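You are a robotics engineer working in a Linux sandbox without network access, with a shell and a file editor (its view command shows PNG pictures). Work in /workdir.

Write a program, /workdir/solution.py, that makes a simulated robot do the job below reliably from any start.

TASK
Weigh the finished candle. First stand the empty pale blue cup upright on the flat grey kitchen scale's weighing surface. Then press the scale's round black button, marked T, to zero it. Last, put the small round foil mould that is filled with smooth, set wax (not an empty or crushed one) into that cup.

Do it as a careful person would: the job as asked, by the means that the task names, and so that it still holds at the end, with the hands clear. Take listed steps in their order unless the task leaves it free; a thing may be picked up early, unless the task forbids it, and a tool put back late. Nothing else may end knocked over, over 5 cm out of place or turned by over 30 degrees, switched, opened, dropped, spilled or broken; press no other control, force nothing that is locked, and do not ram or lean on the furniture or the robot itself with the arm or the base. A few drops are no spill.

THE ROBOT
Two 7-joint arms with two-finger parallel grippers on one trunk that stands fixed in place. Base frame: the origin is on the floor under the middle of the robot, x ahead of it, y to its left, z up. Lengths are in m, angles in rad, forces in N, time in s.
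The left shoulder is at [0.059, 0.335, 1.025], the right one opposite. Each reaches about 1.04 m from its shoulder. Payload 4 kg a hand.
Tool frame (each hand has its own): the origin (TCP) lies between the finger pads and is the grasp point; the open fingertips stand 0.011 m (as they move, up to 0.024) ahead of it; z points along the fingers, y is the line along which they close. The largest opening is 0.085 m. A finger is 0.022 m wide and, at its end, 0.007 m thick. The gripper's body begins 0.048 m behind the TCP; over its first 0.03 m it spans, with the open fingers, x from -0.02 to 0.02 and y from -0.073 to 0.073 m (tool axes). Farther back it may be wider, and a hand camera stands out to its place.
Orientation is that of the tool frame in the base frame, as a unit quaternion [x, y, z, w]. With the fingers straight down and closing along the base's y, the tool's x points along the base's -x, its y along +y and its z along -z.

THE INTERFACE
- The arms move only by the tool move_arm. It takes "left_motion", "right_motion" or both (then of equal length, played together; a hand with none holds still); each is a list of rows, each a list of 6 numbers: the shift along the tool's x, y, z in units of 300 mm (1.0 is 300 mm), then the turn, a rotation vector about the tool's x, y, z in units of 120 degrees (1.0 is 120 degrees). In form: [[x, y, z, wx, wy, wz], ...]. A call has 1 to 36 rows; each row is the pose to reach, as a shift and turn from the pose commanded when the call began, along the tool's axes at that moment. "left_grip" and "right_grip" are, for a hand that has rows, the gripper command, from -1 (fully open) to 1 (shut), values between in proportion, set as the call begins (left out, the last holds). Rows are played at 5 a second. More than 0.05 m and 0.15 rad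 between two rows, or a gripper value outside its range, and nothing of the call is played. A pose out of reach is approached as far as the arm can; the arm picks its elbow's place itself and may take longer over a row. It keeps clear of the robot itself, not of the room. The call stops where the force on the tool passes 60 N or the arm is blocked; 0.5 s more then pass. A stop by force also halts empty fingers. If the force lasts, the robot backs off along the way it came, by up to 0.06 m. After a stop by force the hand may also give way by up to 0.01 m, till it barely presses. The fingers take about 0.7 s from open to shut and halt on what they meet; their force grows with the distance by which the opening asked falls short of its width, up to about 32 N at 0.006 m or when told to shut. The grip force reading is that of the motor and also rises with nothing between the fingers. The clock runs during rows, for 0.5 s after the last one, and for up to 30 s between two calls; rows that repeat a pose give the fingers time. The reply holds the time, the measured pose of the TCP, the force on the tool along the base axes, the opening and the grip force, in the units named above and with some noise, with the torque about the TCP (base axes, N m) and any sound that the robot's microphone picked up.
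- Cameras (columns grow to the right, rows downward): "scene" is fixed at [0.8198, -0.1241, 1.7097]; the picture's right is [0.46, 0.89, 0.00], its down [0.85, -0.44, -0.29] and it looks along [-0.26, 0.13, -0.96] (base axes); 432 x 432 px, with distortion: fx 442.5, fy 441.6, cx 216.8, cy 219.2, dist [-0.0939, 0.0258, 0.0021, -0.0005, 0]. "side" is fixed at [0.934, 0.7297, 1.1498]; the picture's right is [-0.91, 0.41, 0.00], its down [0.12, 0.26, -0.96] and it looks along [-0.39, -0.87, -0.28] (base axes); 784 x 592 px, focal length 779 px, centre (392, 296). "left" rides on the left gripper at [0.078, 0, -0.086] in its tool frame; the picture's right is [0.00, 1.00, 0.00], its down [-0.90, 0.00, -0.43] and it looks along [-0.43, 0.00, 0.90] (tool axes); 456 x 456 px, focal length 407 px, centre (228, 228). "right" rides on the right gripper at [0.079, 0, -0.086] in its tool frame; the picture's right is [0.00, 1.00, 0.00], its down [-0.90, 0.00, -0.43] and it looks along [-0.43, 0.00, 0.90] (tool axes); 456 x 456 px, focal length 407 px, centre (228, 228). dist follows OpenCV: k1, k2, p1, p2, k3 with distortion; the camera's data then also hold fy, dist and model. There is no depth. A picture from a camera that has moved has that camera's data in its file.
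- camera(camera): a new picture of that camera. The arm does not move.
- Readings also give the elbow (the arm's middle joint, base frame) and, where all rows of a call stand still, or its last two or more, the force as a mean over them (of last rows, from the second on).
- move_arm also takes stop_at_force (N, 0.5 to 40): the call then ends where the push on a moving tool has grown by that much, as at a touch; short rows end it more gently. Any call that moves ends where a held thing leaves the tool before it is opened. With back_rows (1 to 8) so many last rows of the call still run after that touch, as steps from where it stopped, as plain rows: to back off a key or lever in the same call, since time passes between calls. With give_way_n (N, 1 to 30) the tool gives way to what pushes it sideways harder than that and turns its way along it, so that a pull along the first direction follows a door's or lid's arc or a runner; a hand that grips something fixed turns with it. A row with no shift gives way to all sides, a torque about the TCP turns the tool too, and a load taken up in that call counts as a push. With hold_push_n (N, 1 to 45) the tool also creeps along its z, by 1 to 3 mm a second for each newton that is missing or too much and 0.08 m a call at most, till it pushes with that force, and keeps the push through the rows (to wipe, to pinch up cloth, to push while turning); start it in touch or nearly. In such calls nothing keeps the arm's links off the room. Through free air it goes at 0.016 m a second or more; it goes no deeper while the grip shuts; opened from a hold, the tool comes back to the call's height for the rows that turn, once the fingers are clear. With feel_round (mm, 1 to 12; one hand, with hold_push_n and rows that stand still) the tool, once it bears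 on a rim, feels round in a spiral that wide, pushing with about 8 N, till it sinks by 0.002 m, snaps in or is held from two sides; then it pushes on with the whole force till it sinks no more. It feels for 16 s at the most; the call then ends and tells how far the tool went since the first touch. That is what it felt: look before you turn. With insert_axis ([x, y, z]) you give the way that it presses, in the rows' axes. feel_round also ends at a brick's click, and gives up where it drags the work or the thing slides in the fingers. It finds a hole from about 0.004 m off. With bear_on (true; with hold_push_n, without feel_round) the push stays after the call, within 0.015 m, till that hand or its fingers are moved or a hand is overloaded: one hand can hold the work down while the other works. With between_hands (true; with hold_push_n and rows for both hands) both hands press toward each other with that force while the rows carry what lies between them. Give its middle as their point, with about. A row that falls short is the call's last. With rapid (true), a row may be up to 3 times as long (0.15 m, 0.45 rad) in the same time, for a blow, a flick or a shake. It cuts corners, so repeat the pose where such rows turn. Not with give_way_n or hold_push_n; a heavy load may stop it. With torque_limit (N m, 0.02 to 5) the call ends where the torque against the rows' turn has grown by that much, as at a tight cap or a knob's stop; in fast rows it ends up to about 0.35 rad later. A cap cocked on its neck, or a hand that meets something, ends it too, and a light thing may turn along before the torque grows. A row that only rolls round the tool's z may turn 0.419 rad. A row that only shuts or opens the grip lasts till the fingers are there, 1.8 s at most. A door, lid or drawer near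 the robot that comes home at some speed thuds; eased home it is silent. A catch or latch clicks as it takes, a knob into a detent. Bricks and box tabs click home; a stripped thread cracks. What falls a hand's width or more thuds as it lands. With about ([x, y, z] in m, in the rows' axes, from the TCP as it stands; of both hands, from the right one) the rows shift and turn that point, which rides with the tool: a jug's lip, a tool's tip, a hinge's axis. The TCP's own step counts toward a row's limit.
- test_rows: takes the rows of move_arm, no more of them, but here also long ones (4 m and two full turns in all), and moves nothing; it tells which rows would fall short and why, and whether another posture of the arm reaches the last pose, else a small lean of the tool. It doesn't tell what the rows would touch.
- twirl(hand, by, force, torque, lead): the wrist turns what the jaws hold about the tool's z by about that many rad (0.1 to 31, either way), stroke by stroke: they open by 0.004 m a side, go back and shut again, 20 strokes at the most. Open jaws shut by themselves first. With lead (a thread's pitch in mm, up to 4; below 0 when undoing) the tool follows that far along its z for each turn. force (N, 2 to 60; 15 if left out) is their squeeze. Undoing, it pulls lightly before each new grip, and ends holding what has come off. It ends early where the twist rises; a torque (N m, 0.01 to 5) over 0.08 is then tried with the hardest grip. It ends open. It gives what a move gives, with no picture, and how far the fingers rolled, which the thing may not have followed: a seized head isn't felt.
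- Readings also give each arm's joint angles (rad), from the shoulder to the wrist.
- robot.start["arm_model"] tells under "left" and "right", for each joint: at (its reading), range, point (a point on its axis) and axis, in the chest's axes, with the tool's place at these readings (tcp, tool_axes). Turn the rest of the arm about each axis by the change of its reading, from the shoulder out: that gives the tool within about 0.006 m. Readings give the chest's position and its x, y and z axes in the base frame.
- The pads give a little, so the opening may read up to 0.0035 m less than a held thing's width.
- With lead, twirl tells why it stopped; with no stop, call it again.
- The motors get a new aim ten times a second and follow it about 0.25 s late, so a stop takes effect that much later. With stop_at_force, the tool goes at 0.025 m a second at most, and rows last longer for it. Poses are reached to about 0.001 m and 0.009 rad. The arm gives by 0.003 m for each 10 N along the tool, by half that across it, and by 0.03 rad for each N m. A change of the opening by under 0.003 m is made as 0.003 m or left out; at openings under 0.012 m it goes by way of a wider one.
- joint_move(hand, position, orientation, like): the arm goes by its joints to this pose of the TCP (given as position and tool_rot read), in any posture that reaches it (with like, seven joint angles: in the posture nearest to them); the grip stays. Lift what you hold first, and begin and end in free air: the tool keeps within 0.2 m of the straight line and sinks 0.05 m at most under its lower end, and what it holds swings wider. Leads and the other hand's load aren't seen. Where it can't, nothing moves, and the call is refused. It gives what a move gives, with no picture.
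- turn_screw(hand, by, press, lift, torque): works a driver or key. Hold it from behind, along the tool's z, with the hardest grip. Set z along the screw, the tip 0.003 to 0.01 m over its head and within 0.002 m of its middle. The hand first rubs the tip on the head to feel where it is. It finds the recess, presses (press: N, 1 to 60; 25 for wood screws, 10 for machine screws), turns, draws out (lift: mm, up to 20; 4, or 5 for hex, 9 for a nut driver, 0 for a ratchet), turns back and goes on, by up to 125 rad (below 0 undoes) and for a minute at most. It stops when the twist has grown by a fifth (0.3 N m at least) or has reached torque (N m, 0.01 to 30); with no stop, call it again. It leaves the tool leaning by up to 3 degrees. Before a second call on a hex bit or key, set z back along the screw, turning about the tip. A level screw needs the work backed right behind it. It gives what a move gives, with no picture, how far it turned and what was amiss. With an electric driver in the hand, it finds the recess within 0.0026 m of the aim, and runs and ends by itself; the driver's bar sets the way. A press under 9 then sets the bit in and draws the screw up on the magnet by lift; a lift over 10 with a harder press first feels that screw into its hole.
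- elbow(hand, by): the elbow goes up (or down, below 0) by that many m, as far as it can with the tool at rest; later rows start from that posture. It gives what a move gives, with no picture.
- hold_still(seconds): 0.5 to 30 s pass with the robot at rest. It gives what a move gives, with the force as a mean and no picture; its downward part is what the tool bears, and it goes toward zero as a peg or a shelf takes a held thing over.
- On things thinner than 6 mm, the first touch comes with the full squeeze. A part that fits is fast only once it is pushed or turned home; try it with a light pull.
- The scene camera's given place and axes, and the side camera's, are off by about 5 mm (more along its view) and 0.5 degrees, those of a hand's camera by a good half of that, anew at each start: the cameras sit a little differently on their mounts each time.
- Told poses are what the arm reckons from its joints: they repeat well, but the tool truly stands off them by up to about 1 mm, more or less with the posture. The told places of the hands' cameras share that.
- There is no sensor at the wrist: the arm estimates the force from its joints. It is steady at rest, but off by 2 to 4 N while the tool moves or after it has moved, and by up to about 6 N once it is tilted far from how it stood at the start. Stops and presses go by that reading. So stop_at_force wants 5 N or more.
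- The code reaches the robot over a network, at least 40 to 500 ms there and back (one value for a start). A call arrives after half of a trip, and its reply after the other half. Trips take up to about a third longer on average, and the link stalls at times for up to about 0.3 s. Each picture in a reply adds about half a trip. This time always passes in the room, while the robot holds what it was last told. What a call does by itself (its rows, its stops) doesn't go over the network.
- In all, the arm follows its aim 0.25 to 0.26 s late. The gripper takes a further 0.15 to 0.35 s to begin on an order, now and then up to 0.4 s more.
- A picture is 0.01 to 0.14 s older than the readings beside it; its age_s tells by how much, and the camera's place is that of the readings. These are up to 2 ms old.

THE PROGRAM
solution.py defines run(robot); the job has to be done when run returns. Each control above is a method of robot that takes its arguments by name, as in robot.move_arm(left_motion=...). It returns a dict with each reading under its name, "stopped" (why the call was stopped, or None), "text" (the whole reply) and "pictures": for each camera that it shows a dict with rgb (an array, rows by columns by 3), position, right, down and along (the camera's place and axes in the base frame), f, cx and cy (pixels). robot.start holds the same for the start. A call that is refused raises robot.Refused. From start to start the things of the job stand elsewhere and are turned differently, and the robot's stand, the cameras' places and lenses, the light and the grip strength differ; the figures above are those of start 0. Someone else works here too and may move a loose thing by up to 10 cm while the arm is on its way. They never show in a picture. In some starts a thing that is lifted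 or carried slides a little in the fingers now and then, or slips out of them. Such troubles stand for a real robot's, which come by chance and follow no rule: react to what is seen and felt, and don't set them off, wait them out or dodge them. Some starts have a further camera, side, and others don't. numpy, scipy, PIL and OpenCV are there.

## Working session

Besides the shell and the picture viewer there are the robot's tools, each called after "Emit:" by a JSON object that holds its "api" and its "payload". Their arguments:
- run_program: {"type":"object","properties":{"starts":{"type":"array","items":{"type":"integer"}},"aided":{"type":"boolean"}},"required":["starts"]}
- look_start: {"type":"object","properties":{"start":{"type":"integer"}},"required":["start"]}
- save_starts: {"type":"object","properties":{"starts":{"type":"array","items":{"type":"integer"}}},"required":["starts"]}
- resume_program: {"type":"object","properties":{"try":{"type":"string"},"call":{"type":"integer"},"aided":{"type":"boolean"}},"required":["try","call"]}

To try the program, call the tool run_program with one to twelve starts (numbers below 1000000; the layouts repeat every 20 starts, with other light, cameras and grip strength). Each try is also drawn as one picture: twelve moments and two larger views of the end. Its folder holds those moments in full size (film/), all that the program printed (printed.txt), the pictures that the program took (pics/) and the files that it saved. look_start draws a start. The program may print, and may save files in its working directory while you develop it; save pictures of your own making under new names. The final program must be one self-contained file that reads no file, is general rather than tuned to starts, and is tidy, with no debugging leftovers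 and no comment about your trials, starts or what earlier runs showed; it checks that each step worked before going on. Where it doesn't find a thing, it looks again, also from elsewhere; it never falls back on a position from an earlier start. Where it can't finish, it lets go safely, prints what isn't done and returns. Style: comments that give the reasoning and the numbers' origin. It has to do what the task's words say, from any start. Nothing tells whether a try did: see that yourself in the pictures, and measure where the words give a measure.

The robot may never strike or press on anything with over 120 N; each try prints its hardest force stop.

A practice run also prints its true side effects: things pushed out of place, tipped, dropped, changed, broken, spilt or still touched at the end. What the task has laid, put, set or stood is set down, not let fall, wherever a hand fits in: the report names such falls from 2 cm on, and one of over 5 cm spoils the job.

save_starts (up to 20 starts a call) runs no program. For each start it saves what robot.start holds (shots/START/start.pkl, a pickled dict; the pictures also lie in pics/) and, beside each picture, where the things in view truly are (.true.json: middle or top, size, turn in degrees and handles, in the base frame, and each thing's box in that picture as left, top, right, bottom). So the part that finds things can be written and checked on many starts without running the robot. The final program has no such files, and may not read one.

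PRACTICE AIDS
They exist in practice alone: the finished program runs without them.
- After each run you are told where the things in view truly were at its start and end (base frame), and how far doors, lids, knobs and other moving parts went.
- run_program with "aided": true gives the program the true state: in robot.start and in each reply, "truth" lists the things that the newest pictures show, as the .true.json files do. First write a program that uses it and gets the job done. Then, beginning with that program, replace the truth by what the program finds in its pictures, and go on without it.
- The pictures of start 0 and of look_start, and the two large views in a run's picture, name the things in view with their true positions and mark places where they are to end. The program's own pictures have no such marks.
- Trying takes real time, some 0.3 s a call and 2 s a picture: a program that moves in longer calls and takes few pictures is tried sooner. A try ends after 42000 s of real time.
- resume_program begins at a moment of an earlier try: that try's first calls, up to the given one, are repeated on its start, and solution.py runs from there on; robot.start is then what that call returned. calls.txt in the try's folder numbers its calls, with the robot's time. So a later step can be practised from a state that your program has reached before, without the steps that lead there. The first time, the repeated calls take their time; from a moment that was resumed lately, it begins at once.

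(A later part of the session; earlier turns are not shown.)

```bash
cd /workdir; mkdir -p dev; cat > dev/summ.py <<'E'
import json,pickle,glob,sys
import numpy as np
for s in range(20):
    d=pickle.load(open(f'shots/{s}/start.pkl','rb'))
    th={}
    allt=[]
    for c in d['pictures']:
        for t in json.load(open(f'shots/{s}/pics/000_{c}.true.json'))['things']:
            key=(t['name'],tuple(t.get('centre',t.get('top'))))
            th.setdefault(key,(t,[]))
            if 'box' in t: th[key][1].append(c)
    print('==',s,list(d['pictures']),d['left_position'],d['right_position'],d['chest position'],d['left_tool_rot'],d['right_tool_rot'], d['pictures']['scene']['position'],d['pictures']['scene']['rgb'].shape,d['pictures']['left']['rgb'].shape,d['pictures']['left']['f'])
    for k,(t,cs) in th.items():
        print('   ',k,t.get('size'),t.get('yaw'),t.get('tilt'),t.get('foot_top_z'),cs)
E
python3 dev/summ.py
```

```text
== 0 ['scene', 'right', 'left', 'side'] [0.492, 0.2313, 1.0581] [0.4339, -0.1518, 1.1411] [0.0001, -0.0, 1.0249] [0.0, 1.0, -0.002, 0.001] [0.0, 1.0, 0.0, 0.0] [ 0.8198 -0.1241  1.7097] (432, 432, 3) (456, 456, 3) 407.2
    ('weighing cup', (0.806, 0.054, 0.794)) [0.08, 0.08, 0.06] -39.0 0 [0.764, 0.824] ['scene', 'right', 'left', 'side']
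    ('kitchen scale pan', (0.768, -0.1, 0.782)) [0.146, 0.14] -90.0 None None []
    ('kitchen scale tare button', (0.664, -0.155, 0.783)) None None None None ['scene', 'right', 'side']
    ('wax-filled foil mould', (0.728, 0.193, 0.771)) [0.039, 0.039, 0.014] -158.0 0 [0.764, 0.778] ['scene', 'left', 'side']
    ('foil mould', (0.664, 0.345, 0.767)) [0.039, 0.039, 0.014] 58.0 0 [0.76, 0.774] ['scene', 'left']
    ('foil mould', (0.741, 0.355, 0.767)) [0.039, 0.039, 0.014] -81.0 0 [0.76, 0.774] ['scene', 'left']
    ('foil mould', (0.739, 0.397, 0.767)) [0.039, 0.039, 0.014] -119.0 0 [0.76, 0.774] ['scene', 'left']
    ('foil mould', (0.777, 0.414, 0.767)) [0.039, 0.039, 0.014] 138.0 0 [0.76, 0.774] ['scene', 'left']
== 1 ['scene', 'right', 'left', 'side'] [0.386, 0.2503, 1.1092] [0.4387, -0.1374, 1.0969] [0.0, 0.0001, 1.0249] [0.0, 1.0, 0.0, 0.001] [0.0, 1.0, 0.0, 0.0] [0.7964 0.0402 1.7384] (432, 432, 3) (456, 456, 3) 407.2
    ('weighing cup', (0.681, 0.292, 0.794)) [0.08, 0.08, 0.06] 6.0 0 [0.764, 0.824] ['scene', 'left', 'side']
    ('kitchen scale pan', (0.718, -0.05, 0.782)) [0.146, 0.14] -90.0 None None []
    ('kitchen scale tare button', (0.614, -0.105, 0.783)) None None None None ['scene', 'right', 'side']
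    ('wax-filled foil mould', (0.568, 0.192, 0.771)) [0.039, 0.039, 0.014] 153.0 0 [0.764, 0.778] ['scene', 'left', 'side']
    ('sponge', (0.6, -0.28, 0.78)) None None None None ['scene', 'right', 'side']
    ('kitchen scale', (0.7, -0.05, 0.773)) [0.17, 0.22, 0.018] -90.0 0 [0.764, 0.782] ['scene', 'right', 'left', 'side']
    ('foil mould', (0.614, 0.395, 0.767)) [0.039, 0.039, 0.014] 58.0 0 [0.76, 0.774] ['scene', 'left']
== 2 ['scene', 'right', 'left', 'side'] [0.4892, 0.2363, 1.0468] [0.4439, -0.1186, 1.0588] [0.0, -0.0, 1.0248] [0.0, 1.0, 0.0, 0.0] [-0.001, 1.0, 0.0, 0.0] [7.5530e-01 3.0000e-04 1.7348e+00] (432, 432, 3) (456, 456, 3) 407.2
    ('weighing cup', (0.783, 0.236, 0.794)) [0.08, 0.08, 0.06] 92.0 0 [0.764, 0.824] ['scene', 'left', 'side']
    ('kitchen scale pan', (0.718, -0.05, 0.782)) [0.146, 0.14] -90.0 None None []
    ('kitchen scale tare button', (0.614, -0.105, 0.783)) None None None None ['scene', 'right', 'side']
    ('wax-filled foil mould', (0.543, 0.053, 0.771)) [0.039, 0.039, 0.014] 123.0 0 [0.764, 0.778] ['scene', 'right', 'left', 'side']
    ('foil mould', (0.614, 0.395, 0.767)) [0.039, 0.039, 0.014] 58.0 0 [0.76, 0.774] ['scene', 'left']
    ('sponge', (0.6, -0.28, 0.78)) None None None None ['scene', 'right', 'side']
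    ('foil mould', (0.691, 0.405, 0.767)) [0.039, 0.039, 0.014] -81.0 0 [0.76, 0.774] ['scene', 'left']
    ('kitchen scale', (0.7, -0.05, 0.773)) [0.17, 0.22, 0.018] -90.0 0 [0.764, 0.782] ['scene', 'right', 'left', 'side']
    ('foil mould', (0.689, 0.447, 0.767)) [0.039, 0.039, 0.014] -119.0 0 [0.76, 0.774] ['scene', 'left']
    ('foil mould', (0.727, 0.464, 0.767)) [0.039, 0.039, 0.014] 138.0 0 [0.76, 0.774] ['scene']
== 3 ['scene', 'right', 'left', 'side'] [0.5011, 0.3776, 1.074] [0.4359, -0.1456, 1.1199] [0.0001, 0.0002, 1.0247] [-0.001, 1.0, 0.0, 0.002] [0.0, 1.0, 0.0, 0.0] [0.5174 0.2152 1.7681] (432, 432, 3) (456, 456, 3) 407.2
    ('weighing cup', (0.657, 0.268, 0.794)) [0.08, 0.08, 0.06] -157.0 0 [0.764, 0.824] ['scene', 'left', 'side']
    ('kitchen scale pan', (0.718, -0.05, 0.782)) [0.146, 0.14] -90.0 None None []
    ('kitchen scale tare button', (0.614, -0.105, 0.783)) None None None None ['scene', 'right', 'side']
    ('wax-filled foil mould', (0.664, 0.111, 0.771)) [0.039, 0.039, 0.014] -145.0 0 [0.764, 0.778] ['scene', 'right', 'left', 'side']
    ('foil mould', (0.614, 0.395, 0.767)) [0.039, 0.039, 0.014] 58.0 0 [0.76, 0.774] ['scene', 'left', 'side']
    ('foil mould', (0.691, 0.405, 0.767)) [0.039, 0.039, 0.014] -81.0 0 [0.76, 0.774] ['scene', 'left', 'side']
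    ('foil mould', (0.689, 0.447, 0.767)) [0.039, 0.039, 0.014] -119.0 0 [0.76, 0.774] ['scene', 'left', 'side']
    ('foil mould', (0.727, 0.464, 0.767)) [0.039, 0.039, 0.014] 138.0 0 [0.76, 0.774] ['scene', 'left', 'side']
    ('foil mould', (0.672, 0.555, 0.767)) [0.039, 0.039, 0.014] -69.0 0 [0.76, 0.774] ['left', 'side']
    ('sponge', (0.6, -0.28, 0.78)) None None None None ['scene', 'right', 'side']
    ('foil mould', (0.649, 0.601, 0.767)) [0.039, 0.039, 0.014] 129.0 0 [0.76, 0.774] ['left', 'side']
    ('foil mould', (0.716, 0.541, 0.767)) [0.039, 0.039, 0.014] 56.0 0 [0.76, 0.774] ['left', 'side']
    ('steel spoon', (0.529, 0.627, 0.769)) [0.172, 0.041, 0.017] -89.0 14 [0.755, 0.783] ['left', 'side']
    ('foil mould', (0.748, 0.5, 0.767)) [0.039, 0.039, 0.014] 19.0 0 [0.76, 0.774] ['left', 'side']
    ('foil mould', (0.704, 0.581, 0.767)) [0.039, 0.039, 0.014] -87.0 0 [0.76, 0.774] ['left', 'side']
    ('tabbed wick', (0.8, 0.43, 0.765)) [0.015, 0.013, 0.029] 155.0 103 [0.754, 0.777] ['scene', 'left', 'side']
== 4 ['scene', 'right', 'left', 'side'] [0.4202, 0.1856, 1.1011] [0.5126, -0.1805, 1.0454] [0.0, 0.0001, 1.0249] [0.0, 1.0, 0.0, -0.001] [0.0, 1.0, 0.0, 0.0] [0.6922 0.0031 1.7526] (432, 432, 3) (456, 456, 3) 407.2
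    ('weighing cup', (0.627, 0.127, 0.794)) [0.08, 0.08, 0.06] 1.0 0 [0.764, 0.824] ['scene', 'left', 'side']
    ('kitchen scale pan', (0.768, -0.1, 0.782)) [0.146, 0.14] -90.0 None None []
    ('kitchen scale tare button', (0.664, -0.155, 0.783)) None None None None ['scene', 'right', 'side']
    ('wax-filled foil mould', (0.717, 0.182, 0.771)) [0.039, 0.039, 0.014] 155.0 0 [0.764, 0.778] ['scene', 'left', 'side']
    ('sponge', (0.65, -0.33, 0.78)) None None None None ['scene', 'right', 'side']
    ('kitchen scale', (0.75, -0.1, 0.773)) [0.17, 0.22, 0.018] -90.0 0 [0.764, 0.782] ['scene', 'right', 'left', 'side']
    ('plastic wax scraper', (0.735, -0.411, 0.771)) [0.122, 0.05, 0.014] 80.0 0 [0.764, 0.778] ['scene', 'right', 'side']
    ('foil mould', (0.664, 0.345, 0.767)) [0.039, 0.039, 0.014] 58.0 0 [0.76, 0.774] ['scene', 'left']
== 5 ['scene', 'right', 'left', 'side'] [0.4763, 0.2623, 1.0556] [0.3689, -0.0725, 1.1447] [0.0, -0.0002, 1.0249] [-0.002, 1.0, 0.0, 0.0] [0.0, 1.0, 0.0, -0.001] [ 0.8295 -0.0097  1.7175] (432, 432, 3) (456, 456, 3) 407.2
    ('weighing cup', (0.642, 0.162, 0.794)) [0.08, 0.08, 0.06] 14.0 0 [0.764, 0.824] ['scene', 'right', 'left', 'side']
    ('kitchen scale pan', (0.718, -0.05, 0.782)) [0.146, 0.14] -90.0 None None []
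    ('kitchen scale tare button', (0.614, -0.105, 0.783)) None None None None ['scene', 'right', 'side']
    ('wax-filled foil mould', (0.586, 0.302, 0.771)) [0.039, 0.039, 0.014] 178.0 0 [0.764, 0.778] ['scene', 'left', 'side']
    ('foil mould', (0.614, 0.395, 0.767)) [0.039, 0.039, 0.014] 58.0 0 [0.76, 0.774] ['scene', 'left', 'side']
    ('foil mould', (0.691, 0.405, 0.767)) [0.039, 0.039, 0.014] -81.0 0 [0.76, 0.774] ['scene', 'left', 'side']
    ('foil mould', (0.689, 0.447, 0.767)) [0.039, 0.039, 0.014] -119.0 0 [0.76, 0.774] ['scene', 'left', 'side']
    ('foil mould', (0.727, 0.464, 0.767)) [0.039, 0.039, 0.014] 138.0 0 [0.76, 0.774] ['scene', 'side']
== 6 ['scene', 'right', 'left', 'side'] [0.3829, 0.2541, 1.1377] [0.5141, -0.1758, 1.0463] [0.0, 0.0002, 1.0248] [0.0, 1.0, 0.0, 0.0] [0.001, 1.0, 0.0, 0.0] [ 0.8494 -0.0444  1.7019] (432, 432, 3) (456, 456, 3) 407.2
    ('weighing cup', (0.63, 0.187, 0.794)) [0.08, 0.08, 0.06] 110.0 0 [0.764, 0.824] ['scene', 'left', 'side']
    ('kitchen scale pan', (0.718, -0.05, 0.782)) [0.146, 0.14] -90.0 None None []
    ('kitchen scale tare button', (0.614, -0.105, 0.783)) None None None None ['scene', 'right', 'side']
    ('wax-filled foil mould', (0.783, 0.141, 0.771)) [0.039, 0.039, 0.014] -97.0 0 [0.764, 0.778] ['scene', 'left', 'side']
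    ('sponge', (0.6, -0.28, 0.78)) None None None None ['scene', 'right', 'side']
    ('kitchen scale', (0.7, -0.05, 0.773)) [0.17, 0.22, 0.018] -90.0 0 [0.764, 0.782] ['scene', 'right', 'left', 'side']
    ('plastic wax scraper', (0.685, -0.361, 0.771)) [0.122, 0.05, 0.014] 80.0 0 [0.764, 0.778] ['scene', 'right', 'side']
    ('wax pellet tub', (0.81, -0.34, 0.802)) [0.112, 0.109, 0.075] -90.0 0 [0.764, 0.839] ['scene', 'right', 'side']
== 7 ['scene', 'right', 'left', 'side'] [0.4084, 0.2112, 1.0958] [0.3725, -0.0583, 1.1359] [-0.0, -0.0001, 1.025] [-0.001, 1.0, -0.001, 0.0] [0.001, 1.0, 0.001, 0.002] [0.5872 0.1492 1.7516] (432, 432, 3) (456, 456, 3) 407.2
    ('weighing cup', (0.627, 0.244, 0.794)) [0.08, 0.08, 0.06] 3.0 0 [0.764, 0.824] ['scene', 'right', 'left', 'side']
    ('kitchen scale pan', (0.768, -0.05, 0.782)) [0.146, 0.14] -90.0 None None []
    ('kitchen scale tare button', (0.664, -0.105, 0.783)) None None None None ['scene', 'right', 'side']
    ('wax-filled foil mould', (0.777, 0.24, 0.771)) [0.039, 0.039, 0.014] -157.0 0 [0.764, 0.778] ['scene', 'left', 'side']
== 8 ['scene', 'right', 'left', 'side'] [0.3912, 0.241, 1.124] [0.3733, -0.0457, 1.0801] [-0.0001, 0.0, 1.0247] [0.001, 1.0, 0.0, -0.002] [0.0, 1.0, 0.0, 0.0] [0.7571 0.114  1.7576] (432, 432, 3) (456, 456, 3) 407.2
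    ('weighing cup', (0.803, 0.312, 0.794)) [0.08, 0.08, 0.06] 130.0 0 [0.764, 0.824] ['scene', 'left', 'side']
    ('kitchen scale pan', (0.768, 0.0, 0.782)) [0.146, 0.14] -90.0 None None []
    ('kitchen scale tare button', (0.664, -0.055, 0.783)) None None None None ['scene', 'right', 'side']
    ('wax-filled foil mould', (0.589, 0.165, 0.771)) [0.039, 0.039, 0.014] 69.0 0 [0.764, 0.778] ['scene', 'right', 'left', 'side']
    ('sponge', (0.65, -0.23, 0.78)) None None None None ['scene', 'right', 'side']
== 9 ['scene', 'right', 'left', 'side'] [0.483, 0.2487, 1.0549] [0.4501, -0.0931, 1.0961] [-0.0, 0.0, 1.0248] [0.001, 1.0, 0.0, 0.001] [-0.001, 1.0, 0.0, 0.001] [ 0.5961 -0.1187  1.7594] (432, 432, 3) (456, 456, 3) 407.2
    ('weighing cup', (0.584, 0.249, 0.794)) [0.08, 0.08, 0.06] 178.0 0 [0.764, 0.824] ['scene', 'left', 'side']
    ('kitchen scale pan', (0.718, -0.1, 0.782)) [0.146, 0.14] -90.0 None None []
    ('kitchen scale tare button', (0.614, -0.155, 0.783)) None None None None ['scene', 'right', 'side']
    ('wax-filled foil mould', (0.702, 0.156, 0.771)) [0.039, 0.039, 0.014] -150.0 0 [0.764, 0.778] ['scene', 'right', 'left', 'side']
    ('foil mould', (0.614, 0.345, 0.767)) [0.039, 0.039, 0.014] 58.0 0 [0.76, 0.774] ['scene', 'left', 'side']
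    ('foil mould', (0.691, 0.355, 0.767)) [0.039, 0.039, 0.014] -81.0 0 [0.76, 0.774] ['scene', 'left', 'side']
    ('foil mould', (0.689, 0.397, 0.767)) [0.039, 0.039, 0.014] -119.0 0 [0.76, 0.774] ['scene', 'left', 'side']
    ('kitchen scale', (0.7, -0.1, 0.773)) [0.17, 0.22, 0.018] -90.0 0 [0.764, 0.782] ['scene', 'right', 'left', 'side']
    ('foil mould', (0.727, 0.414, 0.767)) [0.039, 0.039, 0.014] 138.0 0 [0.76, 0.774] ['scene', 'left']
    ('sponge', (0.6, -0.33, 0.78)) None None None None ['scene', 'right', 'side']
    ('foil mould', (0.672, 0.505, 0.767)) [0.039, 0.039, 0.014] -69.0 0 [0.76, 0.774] ['scene', 'left']
    ('foil mould', (0.748, 0.45, 0.767)) [0.039, 0.039, 0.014] 19.0 0 [0.76, 0.774] ['scene']
    ('foil mould', (0.716, 0.491, 0.767)) [0.039, 0.039, 0.014] 56.0 0 [0.76, 0.774] ['scene', 'left']
    ('tabbed wick', (0.8, 0.38, 0.765)) [0.015, 0.013, 0.029] 155.0 103 [0.754, 0.777] ['scene', 'left']
    ('foil mould', (0.649, 0.551, 0.767)) [0.039, 0.039, 0.014] 129.0 0 [0.76, 0.774] ['scene']
== 10 ['scene', 'right', 'left', 'side'] [0.5124, 0.1789, 1.0375] [0.496, -0.2212, 1.0478] [-0.0, 0.0001, 1.0247] [0.001, 1.0, -0.001, -0.001] [0.001, 1.0, 0.0, 0.0] [ 0.753  -0.0837  1.7229] (432, 432, 3) (456, 456, 3) 407.2
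    ('weighing cup', (0.749, 0.111, 0.794)) [0.08, 0.08, 0.06] 178.0 0 [0.764, 0.824] ['scene', 'left', 'side']
    ('kitchen scale pan', (0.718, -0.1, 0.782)) [0.146, 0.14] -90.0 None None []
    ('kitchen scale tare button', (0.614, -0.155, 0.783)) None None None None ['scene', 'right', 'side']
    ('wax-filled foil mould', (0.53, 0.093, 0.771)) [0.039, 0.039, 0.014] 168.0 0 [0.764, 0.778] ['scene', 'left', 'side']
    ('sponge', (0.6, -0.33, 0.78)) None None None None ['scene', 'right', 'side']
    ('foil mould', (0.614, 0.345, 0.767)) [0.039, 0.039, 0.014] 58.0 0 [0.76, 0.774] ['scene', 'left', 'side']
    ('kitchen scale', (0.7, -0.1, 0.773)) [0.17, 0.22, 0.018] -90.0 0 [0.764, 0.782] ['scene', 'right', 'left', 'side']
    ('foil mould', (0.691, 0.355, 0.767)) [0.039, 0.039, 0.014] -81.0 0 [0.76, 0.774] ['scene', 'left', 'side']
    ('foil mould', (0.689, 0.397, 0.767)) [0.039, 0.039, 0.014] -119.0 0 [0.76, 0.774] ['scene', 'left', 'side']
    ('plastic wax scraper', (0.685, -0.411, 0.771)) [0.122, 0.05, 0.014] 80.0 0 [0.764, 0.778] ['scene', 'right']
    ('foil mould', (0.727, 0.414, 0.767)) [0.039, 0.039, 0.014] 138.0 0 [0.76, 0.774] ['scene', 'left', 'side']
    ('flower snow globe', (0.918, 0.228, 0.914)) [0.074, 0.074, 0.12] -90.0 0 [0.854, 0.974] ['scene', 'side']
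    ('wax pellet tub', (0.81, -0.39, 0.802)) [0.112, 0.109, 0.075] -90.0 0 [0.764, 0.839] ['scene', 'right', 'side']
    ('tabbed wick', (0.8, 0.38, 0.765)) [0.015, 0.013, 0.029] 155.0 103 [0.754, 0.777] ['scene', 'side']
    ('tabbed wick', (0.814, 0.378, 0.767)) [0.013, 0.013, 0.024] -8.0 97 [0.757, 0.777] ['scene', 'left', 'side']
== 11 ['scene', 'right', 'left', 'side'] [0.4547, 0.2976, 1.108] [0.4446, -0.1179, 1.1188] [0.0001, -0.0002, 1.0248] [0.0, 1.0, 0.0, 0.0] [0.001, 1.0, 0.0, -0.001] [0.6766 0.1321 1.7493] (432, 432, 3) (456, 456, 3) 407.2
    ('weighing cup', (0.711, 0.262, 0.794)) [0.08, 0.08, 0.06] -92.0 0 [0.764, 0.824] ['scene', 'left', 'side']
    ('kitchen scale pan', (0.718, -0.05, 0.782)) [0.146, 0.14] -90.0 None None []
    ('kitchen scale tare button', (0.614, -0.105, 0.783)) None None None None ['scene', 'right', 'side']
    ('wax-filled foil mould', (0.712, 0.114, 0.771)) [0.039, 0.039, 0.014] 130.0 0 [0.764, 0.778] ['scene', 'left', 'side']
    ('foil mould', (0.614, 0.395, 0.767)) [0.039, 0.039, 0.014] 58.0 0 [0.76, 0.774] ['scene', 'left']
    ('sponge', (0.6, -0.28, 0.78)) None None None None ['scene', 'right', 'side']
    ('foil mould', (0.691, 0.405, 0.767)) [0.039, 0.039, 0.014] -81.0 0 [0.76, 0.774] ['scene', 'left']
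    ('kitchen scale', (0.7, -0.05, 0.773)) [0.17, 0.22, 0.018] -90.0 0 [0.764, 0.782] ['scene', 'right', 'left', 'side']
    ('foil mould', (0.689, 0.447, 0.767)) [0.039, 0.039, 0.014] -119.0 0 [0.76, 0.774] ['scene', 'left']
== 12 ['scene', 'right', 'left', 'side'] [0.3994, 0.2277, 1.1252] [0.4505, -0.0927, 1.0546] [-0.0001, -0.0001, 1.0248] [0.0, 1.0, 0.0, 0.0] [0.0, 1.0, 0.0, 0.0] [ 0.4855 -0.1297  1.7532] (432, 432, 3) (456, 456, 3) 407.2
    ('weighing cup', (0.595, 0.244, 0.794)) [0.08, 0.08, 0.06] 63.0 0 [0.764, 0.824] ['scene', 'left', 'side']
    ('kitchen scale pan', (0.768, -0.05, 0.782)) [0.146, 0.14] -90.0 None None []
    ('kitchen scale tare button', (0.664, -0.105, 0.783)) None None None None ['scene', 'right', 'side']
    ('wax-filled foil mould', (0.573, 0.006, 0.771)) [0.039, 0.039, 0.014] 174.0 0 [0.764, 0.778] ['scene', 'right', 'left', 'side']
    ('sponge', (0.65, -0.28, 0.78)) None None None None ['scene', 'right', 'side']
    ('kitchen scale', (0.75, -0.05, 0.773)) [0.17, 0.22, 0.018] -90.0 0 [0.764, 0.782] ['scene', 'right', 'left', 'side']
== 13 ['scene', 'right', 'left', 'side'] [0.5059, 0.3709, 1.0717] [0.4324, -0.1567, 1.099] [0.0, -0.0, 1.0249] [0.0, 1.0, 0.0, 0.001] [0.0, 1.0, 0.001, 0.0] [0.6746 0.2232 1.7736] (432, 432, 3) (456, 456, 3) 407.2
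    ('weighing cup', (0.691, 0.214, 0.794)) [0.08, 0.08, 0.06] -126.0 0 [0.764, 0.824] ['scene', 'left', 'side']
    ('kitchen scale pan', (0.718, -0.05, 0.782)) [0.146, 0.14] -90.0 None None []
    ('kitchen scale tare button', (0.614, -0.105, 0.783)) None None None None ['scene', 'right', 'side']
    ('wax-filled foil mould', (0.542, 0.196, 0.771)) [0.039, 0.039, 0.014] 74.0 0 [0.764, 0.778] ['scene', 'left', 'side']
    ('foil mould', (0.614, 0.395, 0.767)) [0.039, 0.039, 0.014] 58.0 0 [0.76, 0.774] ['scene', 'left', 'side']
    ('foil mould', (0.691, 0.405, 0.767)) [0.039, 0.039, 0.014] -81.0 0 [0.76, 0.774] ['scene', 'left', 'side']
    ('foil mould', (0.689, 0.447, 0.767)) [0.039, 0.039, 0.014] -119.0 0 [0.76, 0.774] ['left', 'side']
    ('sponge', (0.6, -0.28, 0.78)) None None None None ['scene', 'right', 'side']
    ('foil mould', (0.727, 0.464, 0.767)) [0.039, 0.039, 0.014] 138.0 0 [0.76, 0.774] ['left', 'side']
    ('foil mould', (0.672, 0.555, 0.767)) [0.039, 0.039, 0.014] -69.0 0 [0.76, 0.774] ['left', 'side']
    ('foil mould', (0.716, 0.541, 0.767)) [0.039, 0.039, 0.014] 56.0 0 [0.76, 0.774] ['left', 'side']
    ('foil mould', (0.649, 0.601, 0.767)) [0.039, 0.039, 0.014] 129.0 0 [0.76, 0.774] ['left', 'side']
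    ('foil mould', (0.748, 0.501, 0.767)) [0.039, 0.039, 0.014] 19.0 0 [0.76, 0.774] ['left', 'side']
    ('steel spoon', (0.528, 0.628, 0.769)) [0.172, 0.041, 0.017] -89.0 14 [0.755, 0.783] ['left', 'side']
    ('foil mould', (0.704, 0.581, 0.767)) [0.039, 0.039, 0.014] -87.0 0 [0.76, 0.774] ['left', 'side']
    ('tabbed wick', (0.8, 0.43, 0.765)) [0.015, 0.013, 0.029] 155.0 103 [0.754, 0.777] ['left', 'side']
== 14 ['scene', 'right', 'left', 'side'] [0.4167, 0.1937, 1.0833] [0.5123, -0.1809, 1.0472] [-0.0002, 0.0001, 1.0246] [0.0, 1.0, 0.0, 0.0] [0.0, 1.0, 0.0, 0.0] [ 0.6541 -0.0476  1.7454] (432, 432, 3) (456, 456, 3) 407.2
    ('weighing cup', (0.82, 0.239, 0.794)) [0.08, 0.08, 0.06] 176.0 0 [0.764, 0.824] ['scene', 'left', 'side']
    ('kitchen scale pan', (0.768, -0.05, 0.782)) [0.146, 0.14] -90.0 None None []
    ('kitchen scale tare button', (0.664, -0.105, 0.783)) None None None None ['scene', 'right', 'side']
    ('wax-filled foil mould', (0.601, 0.101, 0.771)) [0.039, 0.039, 0.014] -50.0 0 [0.764, 0.778] ['scene', 'left', 'side']
    ('sponge', (0.65, -0.28, 0.78)) None None None None ['scene', 'right', 'side']
    ('kitchen scale', (0.75, -0.05, 0.773)) [0.17, 0.22, 0.018] -90.0 0 [0.764, 0.782] ['scene', 'right', 'left', 'side']
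    ('plastic wax scraper', (0.735, -0.361, 0.771)) [0.122, 0.05, 0.014] 80.0 0 [0.764, 0.778] ['scene', 'right', 'side']
== 15 ['scene', 'right', 'left', 'side'] [0.2948, 0.5881, 1.1167] [0.4386, -0.1379, 1.0588] [-0.0001, 0.0002, 1.0248] [0.001, 1.0, 0.001, 0.0] [0.0, 1.0, 0.0, 0.0] [0.8614 0.3191 1.844 ] (432, 432, 3) (456, 456, 3) 407.2
    ('weighing cup', (0.746, 0.211, 0.794)) [0.08, 0.08, 0.06] -119.0 0 [0.764, 0.824] ['scene', 'side']
    ('kitchen scale pan', (0.718, -0.1, 0.782)) [0.146, 0.14] -90.0 None None []
    ('kitchen scale tare button', (0.614, -0.155, 0.783)) None None None None ['scene', 'right', 'side']
    ('wax-filled foil mould', (0.804, 0.09, 0.771)) [0.039, 0.039, 0.014] -39.0 0 [0.764, 0.778] ['scene', 'right', 'side']
    ('sponge', (0.6, -0.33, 0.78)) None None None None ['scene', 'right', 'side']
    ('kitchen scale', (0.7, -0.1, 0.773)) [0.17, 0.22, 0.018] -90.0 0 [0.764, 0.782] ['scene', 'right', 'side']
    ('hot plate knob', (0.511, 0.705, 0.792)) None None None None ['scene', 'left', 'side']
    ('steel spoon', (0.529, 0.577, 0.769)) [0.172, 0.041, 0.017] -89.0 14 [0.755, 0.783] ['scene', 'left', 'side']
    ('wax pan', (0.581, 0.792, 0.858)) [0.213, 0.098, 0.066] 104.0 0 [0.825, 0.892] ['scene', 'left', 'side']
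== 16 ['scene', 'right', 'left', 'side'] [0.4813, 0.364, 1.1138] [0.4454, -0.1153, 1.0771] [-0.0, 0.0002, 1.0249] [0.0, 1.0, 0.0, 0.001] [0.0, 1.0, 0.0, 0.0] [0.8015 0.0136 1.7605] (432, 432, 3) (456, 456, 3) 407.2
    ('weighing cup', (0.598, 0.232, 0.794)) [0.08, 0.08, 0.06] -51.0 0 [0.764, 0.824] ['scene', 'left', 'side']
    ('kitchen scale pan', (0.768, -0.05, 0.782)) [0.146, 0.14] -90.0 None None []
    ('kitchen scale tare button', (0.664, -0.105, 0.783)) None None None None ['scene', 'right', 'side']
    ('wax-filled foil mould', (0.761, 0.286, 0.771)) [0.039, 0.039, 0.014] -129.0 0 [0.764, 0.778] ['scene', 'left', 'side']
    ('foil mould', (0.664, 0.395, 0.767)) [0.039, 0.039, 0.014] 58.0 0 [0.76, 0.774] ['scene', 'left', 'side']
    ('sponge', (0.65, -0.28, 0.78)) None None None None ['scene', 'right', 'side']
    ('kitchen scale', (0.75, -0.05, 0.773)) [0.17, 0.22, 0.018] -90.0 0 [0.764, 0.782] ['scene', 'right', 'side']
    ('foil mould', (0.741, 0.405, 0.767)) [0.039, 0.039, 0.014] -81.0 0 [0.76, 0.774] ['scene', 'left', 'side']
    ('foil mould', (0.739, 0.447, 0.767)) [0.039, 0.039, 0.014] -119.0 0 [0.76, 0.774] ['scene', 'left']
== 17 ['scene', 'right', 'left', 'side'] [0.4488, 0.4376, 1.0859] [0.3752, -0.0293, 1.0498] [0.0001, -0.0001, 1.0248] [0.0, 1.0, 0.0, 0.0] [0.0, 1.0, 0.0, 0.0] [ 0.7703 -0.0768  1.7226] (432, 432, 3) (456, 456, 3) 407.2
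    ('weighing cup', (0.557, 0.33, 0.794)) [0.08, 0.08, 0.06] -148.0 0 [0.764, 0.824] ['scene', 'left', 'side']
    ('kitchen scale pan', (0.718, 0.0, 0.782)) [0.146, 0.14] -90.0 None None []
    ('kitchen scale tare button', (0.614, -0.055, 0.783)) None None None None ['scene', 'right', 'side']
    ('wax-filled foil mould', (0.652, 0.281, 0.771)) [0.039, 0.039, 0.014] 146.0 0 [0.764, 0.778] ['scene', 'left', 'side']
    ('foil mould', (0.614, 0.445, 0.767)) [0.039, 0.039, 0.014] 58.0 0 [0.76, 0.774] ['scene', 'left', 'side']
    ('foil mould', (0.691, 0.455, 0.767)) [0.039, 0.039, 0.014] -81.0 0 [0.76, 0.774] ['scene', 'left', 'side']
    ('sponge', (0.6, -0.23, 0.78)) None None None None ['scene', 'right', 'side']
    ('foil mould', (0.689, 0.497, 0.767)) [0.039, 0.039, 0.014] -119.0 0 [0.76, 0.774] ['scene', 'left', 'side']
    ('steel spoon', (0.529, 0.677, 0.769)) [0.172, 0.041, 0.017] -89.0 14 [0.755, 0.783] ['scene', 'left', 'side']
    ('foil mould', (0.672, 0.605, 0.767)) [0.039, 0.039, 0.014] -69.0 0 [0.76, 0.774] ['scene', 'left', 'side']
    ('kitchen scale', (0.7, 0.0, 0.773)) [0.17, 0.22, 0.018] -90.0 0 [0.764, 0.782] ['scene', 'right', 'side']
    ('foil mould', (0.727, 0.514, 0.767)) [0.039, 0.039, 0.014] 138.0 0 [0.76, 0.774] ['scene', 'left', 'side']
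    ('foil mould', (0.649, 0.651, 0.767)) [0.039, 0.039, 0.014] 129.0 0 [0.76, 0.774] ['scene', 'left', 'side']
    ('foil mould', (0.716, 0.591, 0.767)) [0.039, 0.039, 0.014] 56.0 0 [0.76, 0.774] ['scene', 'left', 'side']
== 18 ['scene', 'right', 'left', 'side'] [0.4258, 0.1738, 1.1042] [0.4181, -0.19, 1.086] [-0.0001, -0.0, 1.0247] [0.0, 1.0, 0.0, 0.0] [0.0, 1.0, 0.001, -0.001] [0.7077 0.275  1.6749] (432, 432, 3) (456, 456, 3) 407.2
    ('weighing cup', (0.798, 0.06, 0.794)) [0.08, 0.08, 0.06] -106.0 0 [0.764, 0.824] ['scene', 'right', 'left', 'side']
    ('kitchen scale pan', (0.718, -0.1, 0.782)) [0.146, 0.14] -90.0 None None []
    ('kitchen scale tare button', (0.614, -0.155, 0.783)) None None None None ['scene', 'right', 'side']
    ('wax-filled foil mould', (0.656, 0.195, 0.771)) [0.039, 0.039, 0.014] -109.0 0 [0.764, 0.778] ['scene', 'left', 'side']
    ('sponge', (0.6, -0.33, 0.78)) None None None None ['scene', 'right', 'side']
    ('foil mould', (0.614, 0.345, 0.767)) [0.039, 0.039, 0.014] 58.0 0 [0.76, 0.774] ['scene', 'left']
    ('kitchen scale', (0.7, -0.1, 0.773)) [0.17, 0.22, 0.018] -90.0 0 [0.764, 0.782] ['scene', 'right', 'left', 'side']
== 19 ['scene', 'right', 'left', 'side'] [0.4047, 0.2187, 1.091] [0.4484, -0.102, 1.1048] [-0.0, 0.0, 1.0249] [0.0, 1.0, 0.001, 0.0] [0.0, 1.0, 0.0, 0.0] [0.7196 0.3926 1.701 ] (432, 432, 3) (456, 456, 3) 407.2
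    ('weighing cup', (0.703, 0.215, 0.794)) [0.08, 0.08, 0.06] 124.0 0 [0.764, 0.824] ['scene', 'right', 'left', 'side']
    ('kitchen scale pan', (0.768, -0.05, 0.782)) [0.146, 0.14] -90.0 None None []
    ('kitchen scale tare button', (0.664, -0.105, 0.783)) None None None None ['scene', 'right', 'side']
    ('wax-filled foil mould', (0.658, 0.307, 0.771)) [0.039, 0.039, 0.014] -172.0 0 [0.764, 0.778] ['scene', 'left', 'side']
    ('sponge', (0.65, -0.28, 0.78)) None None None None ['scene', 'right', 'side']
    ('kitchen scale', (0.75, -0.05, 0.773)) [0.17, 0.22, 0.018] -90.0 0 [0.764, 0.782] ['scene', 'right', 'left', 'side']
```

```bash
cd /workdir; cat > dev/mont.py <<'E'
import pickle,numpy as np,cv2,sys
for cam in ['scene','left','right','side']:
  for part in range(2):
    ims=[]
    for s in range(part*10,part*10+10):
        d=pickle.load(open(f'shots/{s}/start.pkl','rb'))
        if cam not in d['pictures']: continue
        im=d['pictures'][cam]['rgb'][:,:,::-1].copy()
        im=cv2.resize(im,(int(im.shape[1]*440/im.shape[0]),440)) 
        if im.shape[1]!=440: im=cv2.resize(im,(440,440)) if cam!='side' else cv2.resize(im,(580,440))
        cv2.putText(im,str(s),(5,25),0,0.9,(0,255,255),2)
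        ims.append(im)
    while len(ims)%4: ims.append(ims[0]*0)
    cv2.imwrite(f'dev/m_{cam}_{part}.png',np.vstack([np.hstack(ims[i:i+4]) for i in range(0,len(ims),4)]))
E
python3 dev/mont.py
```

```text
(no output)
```

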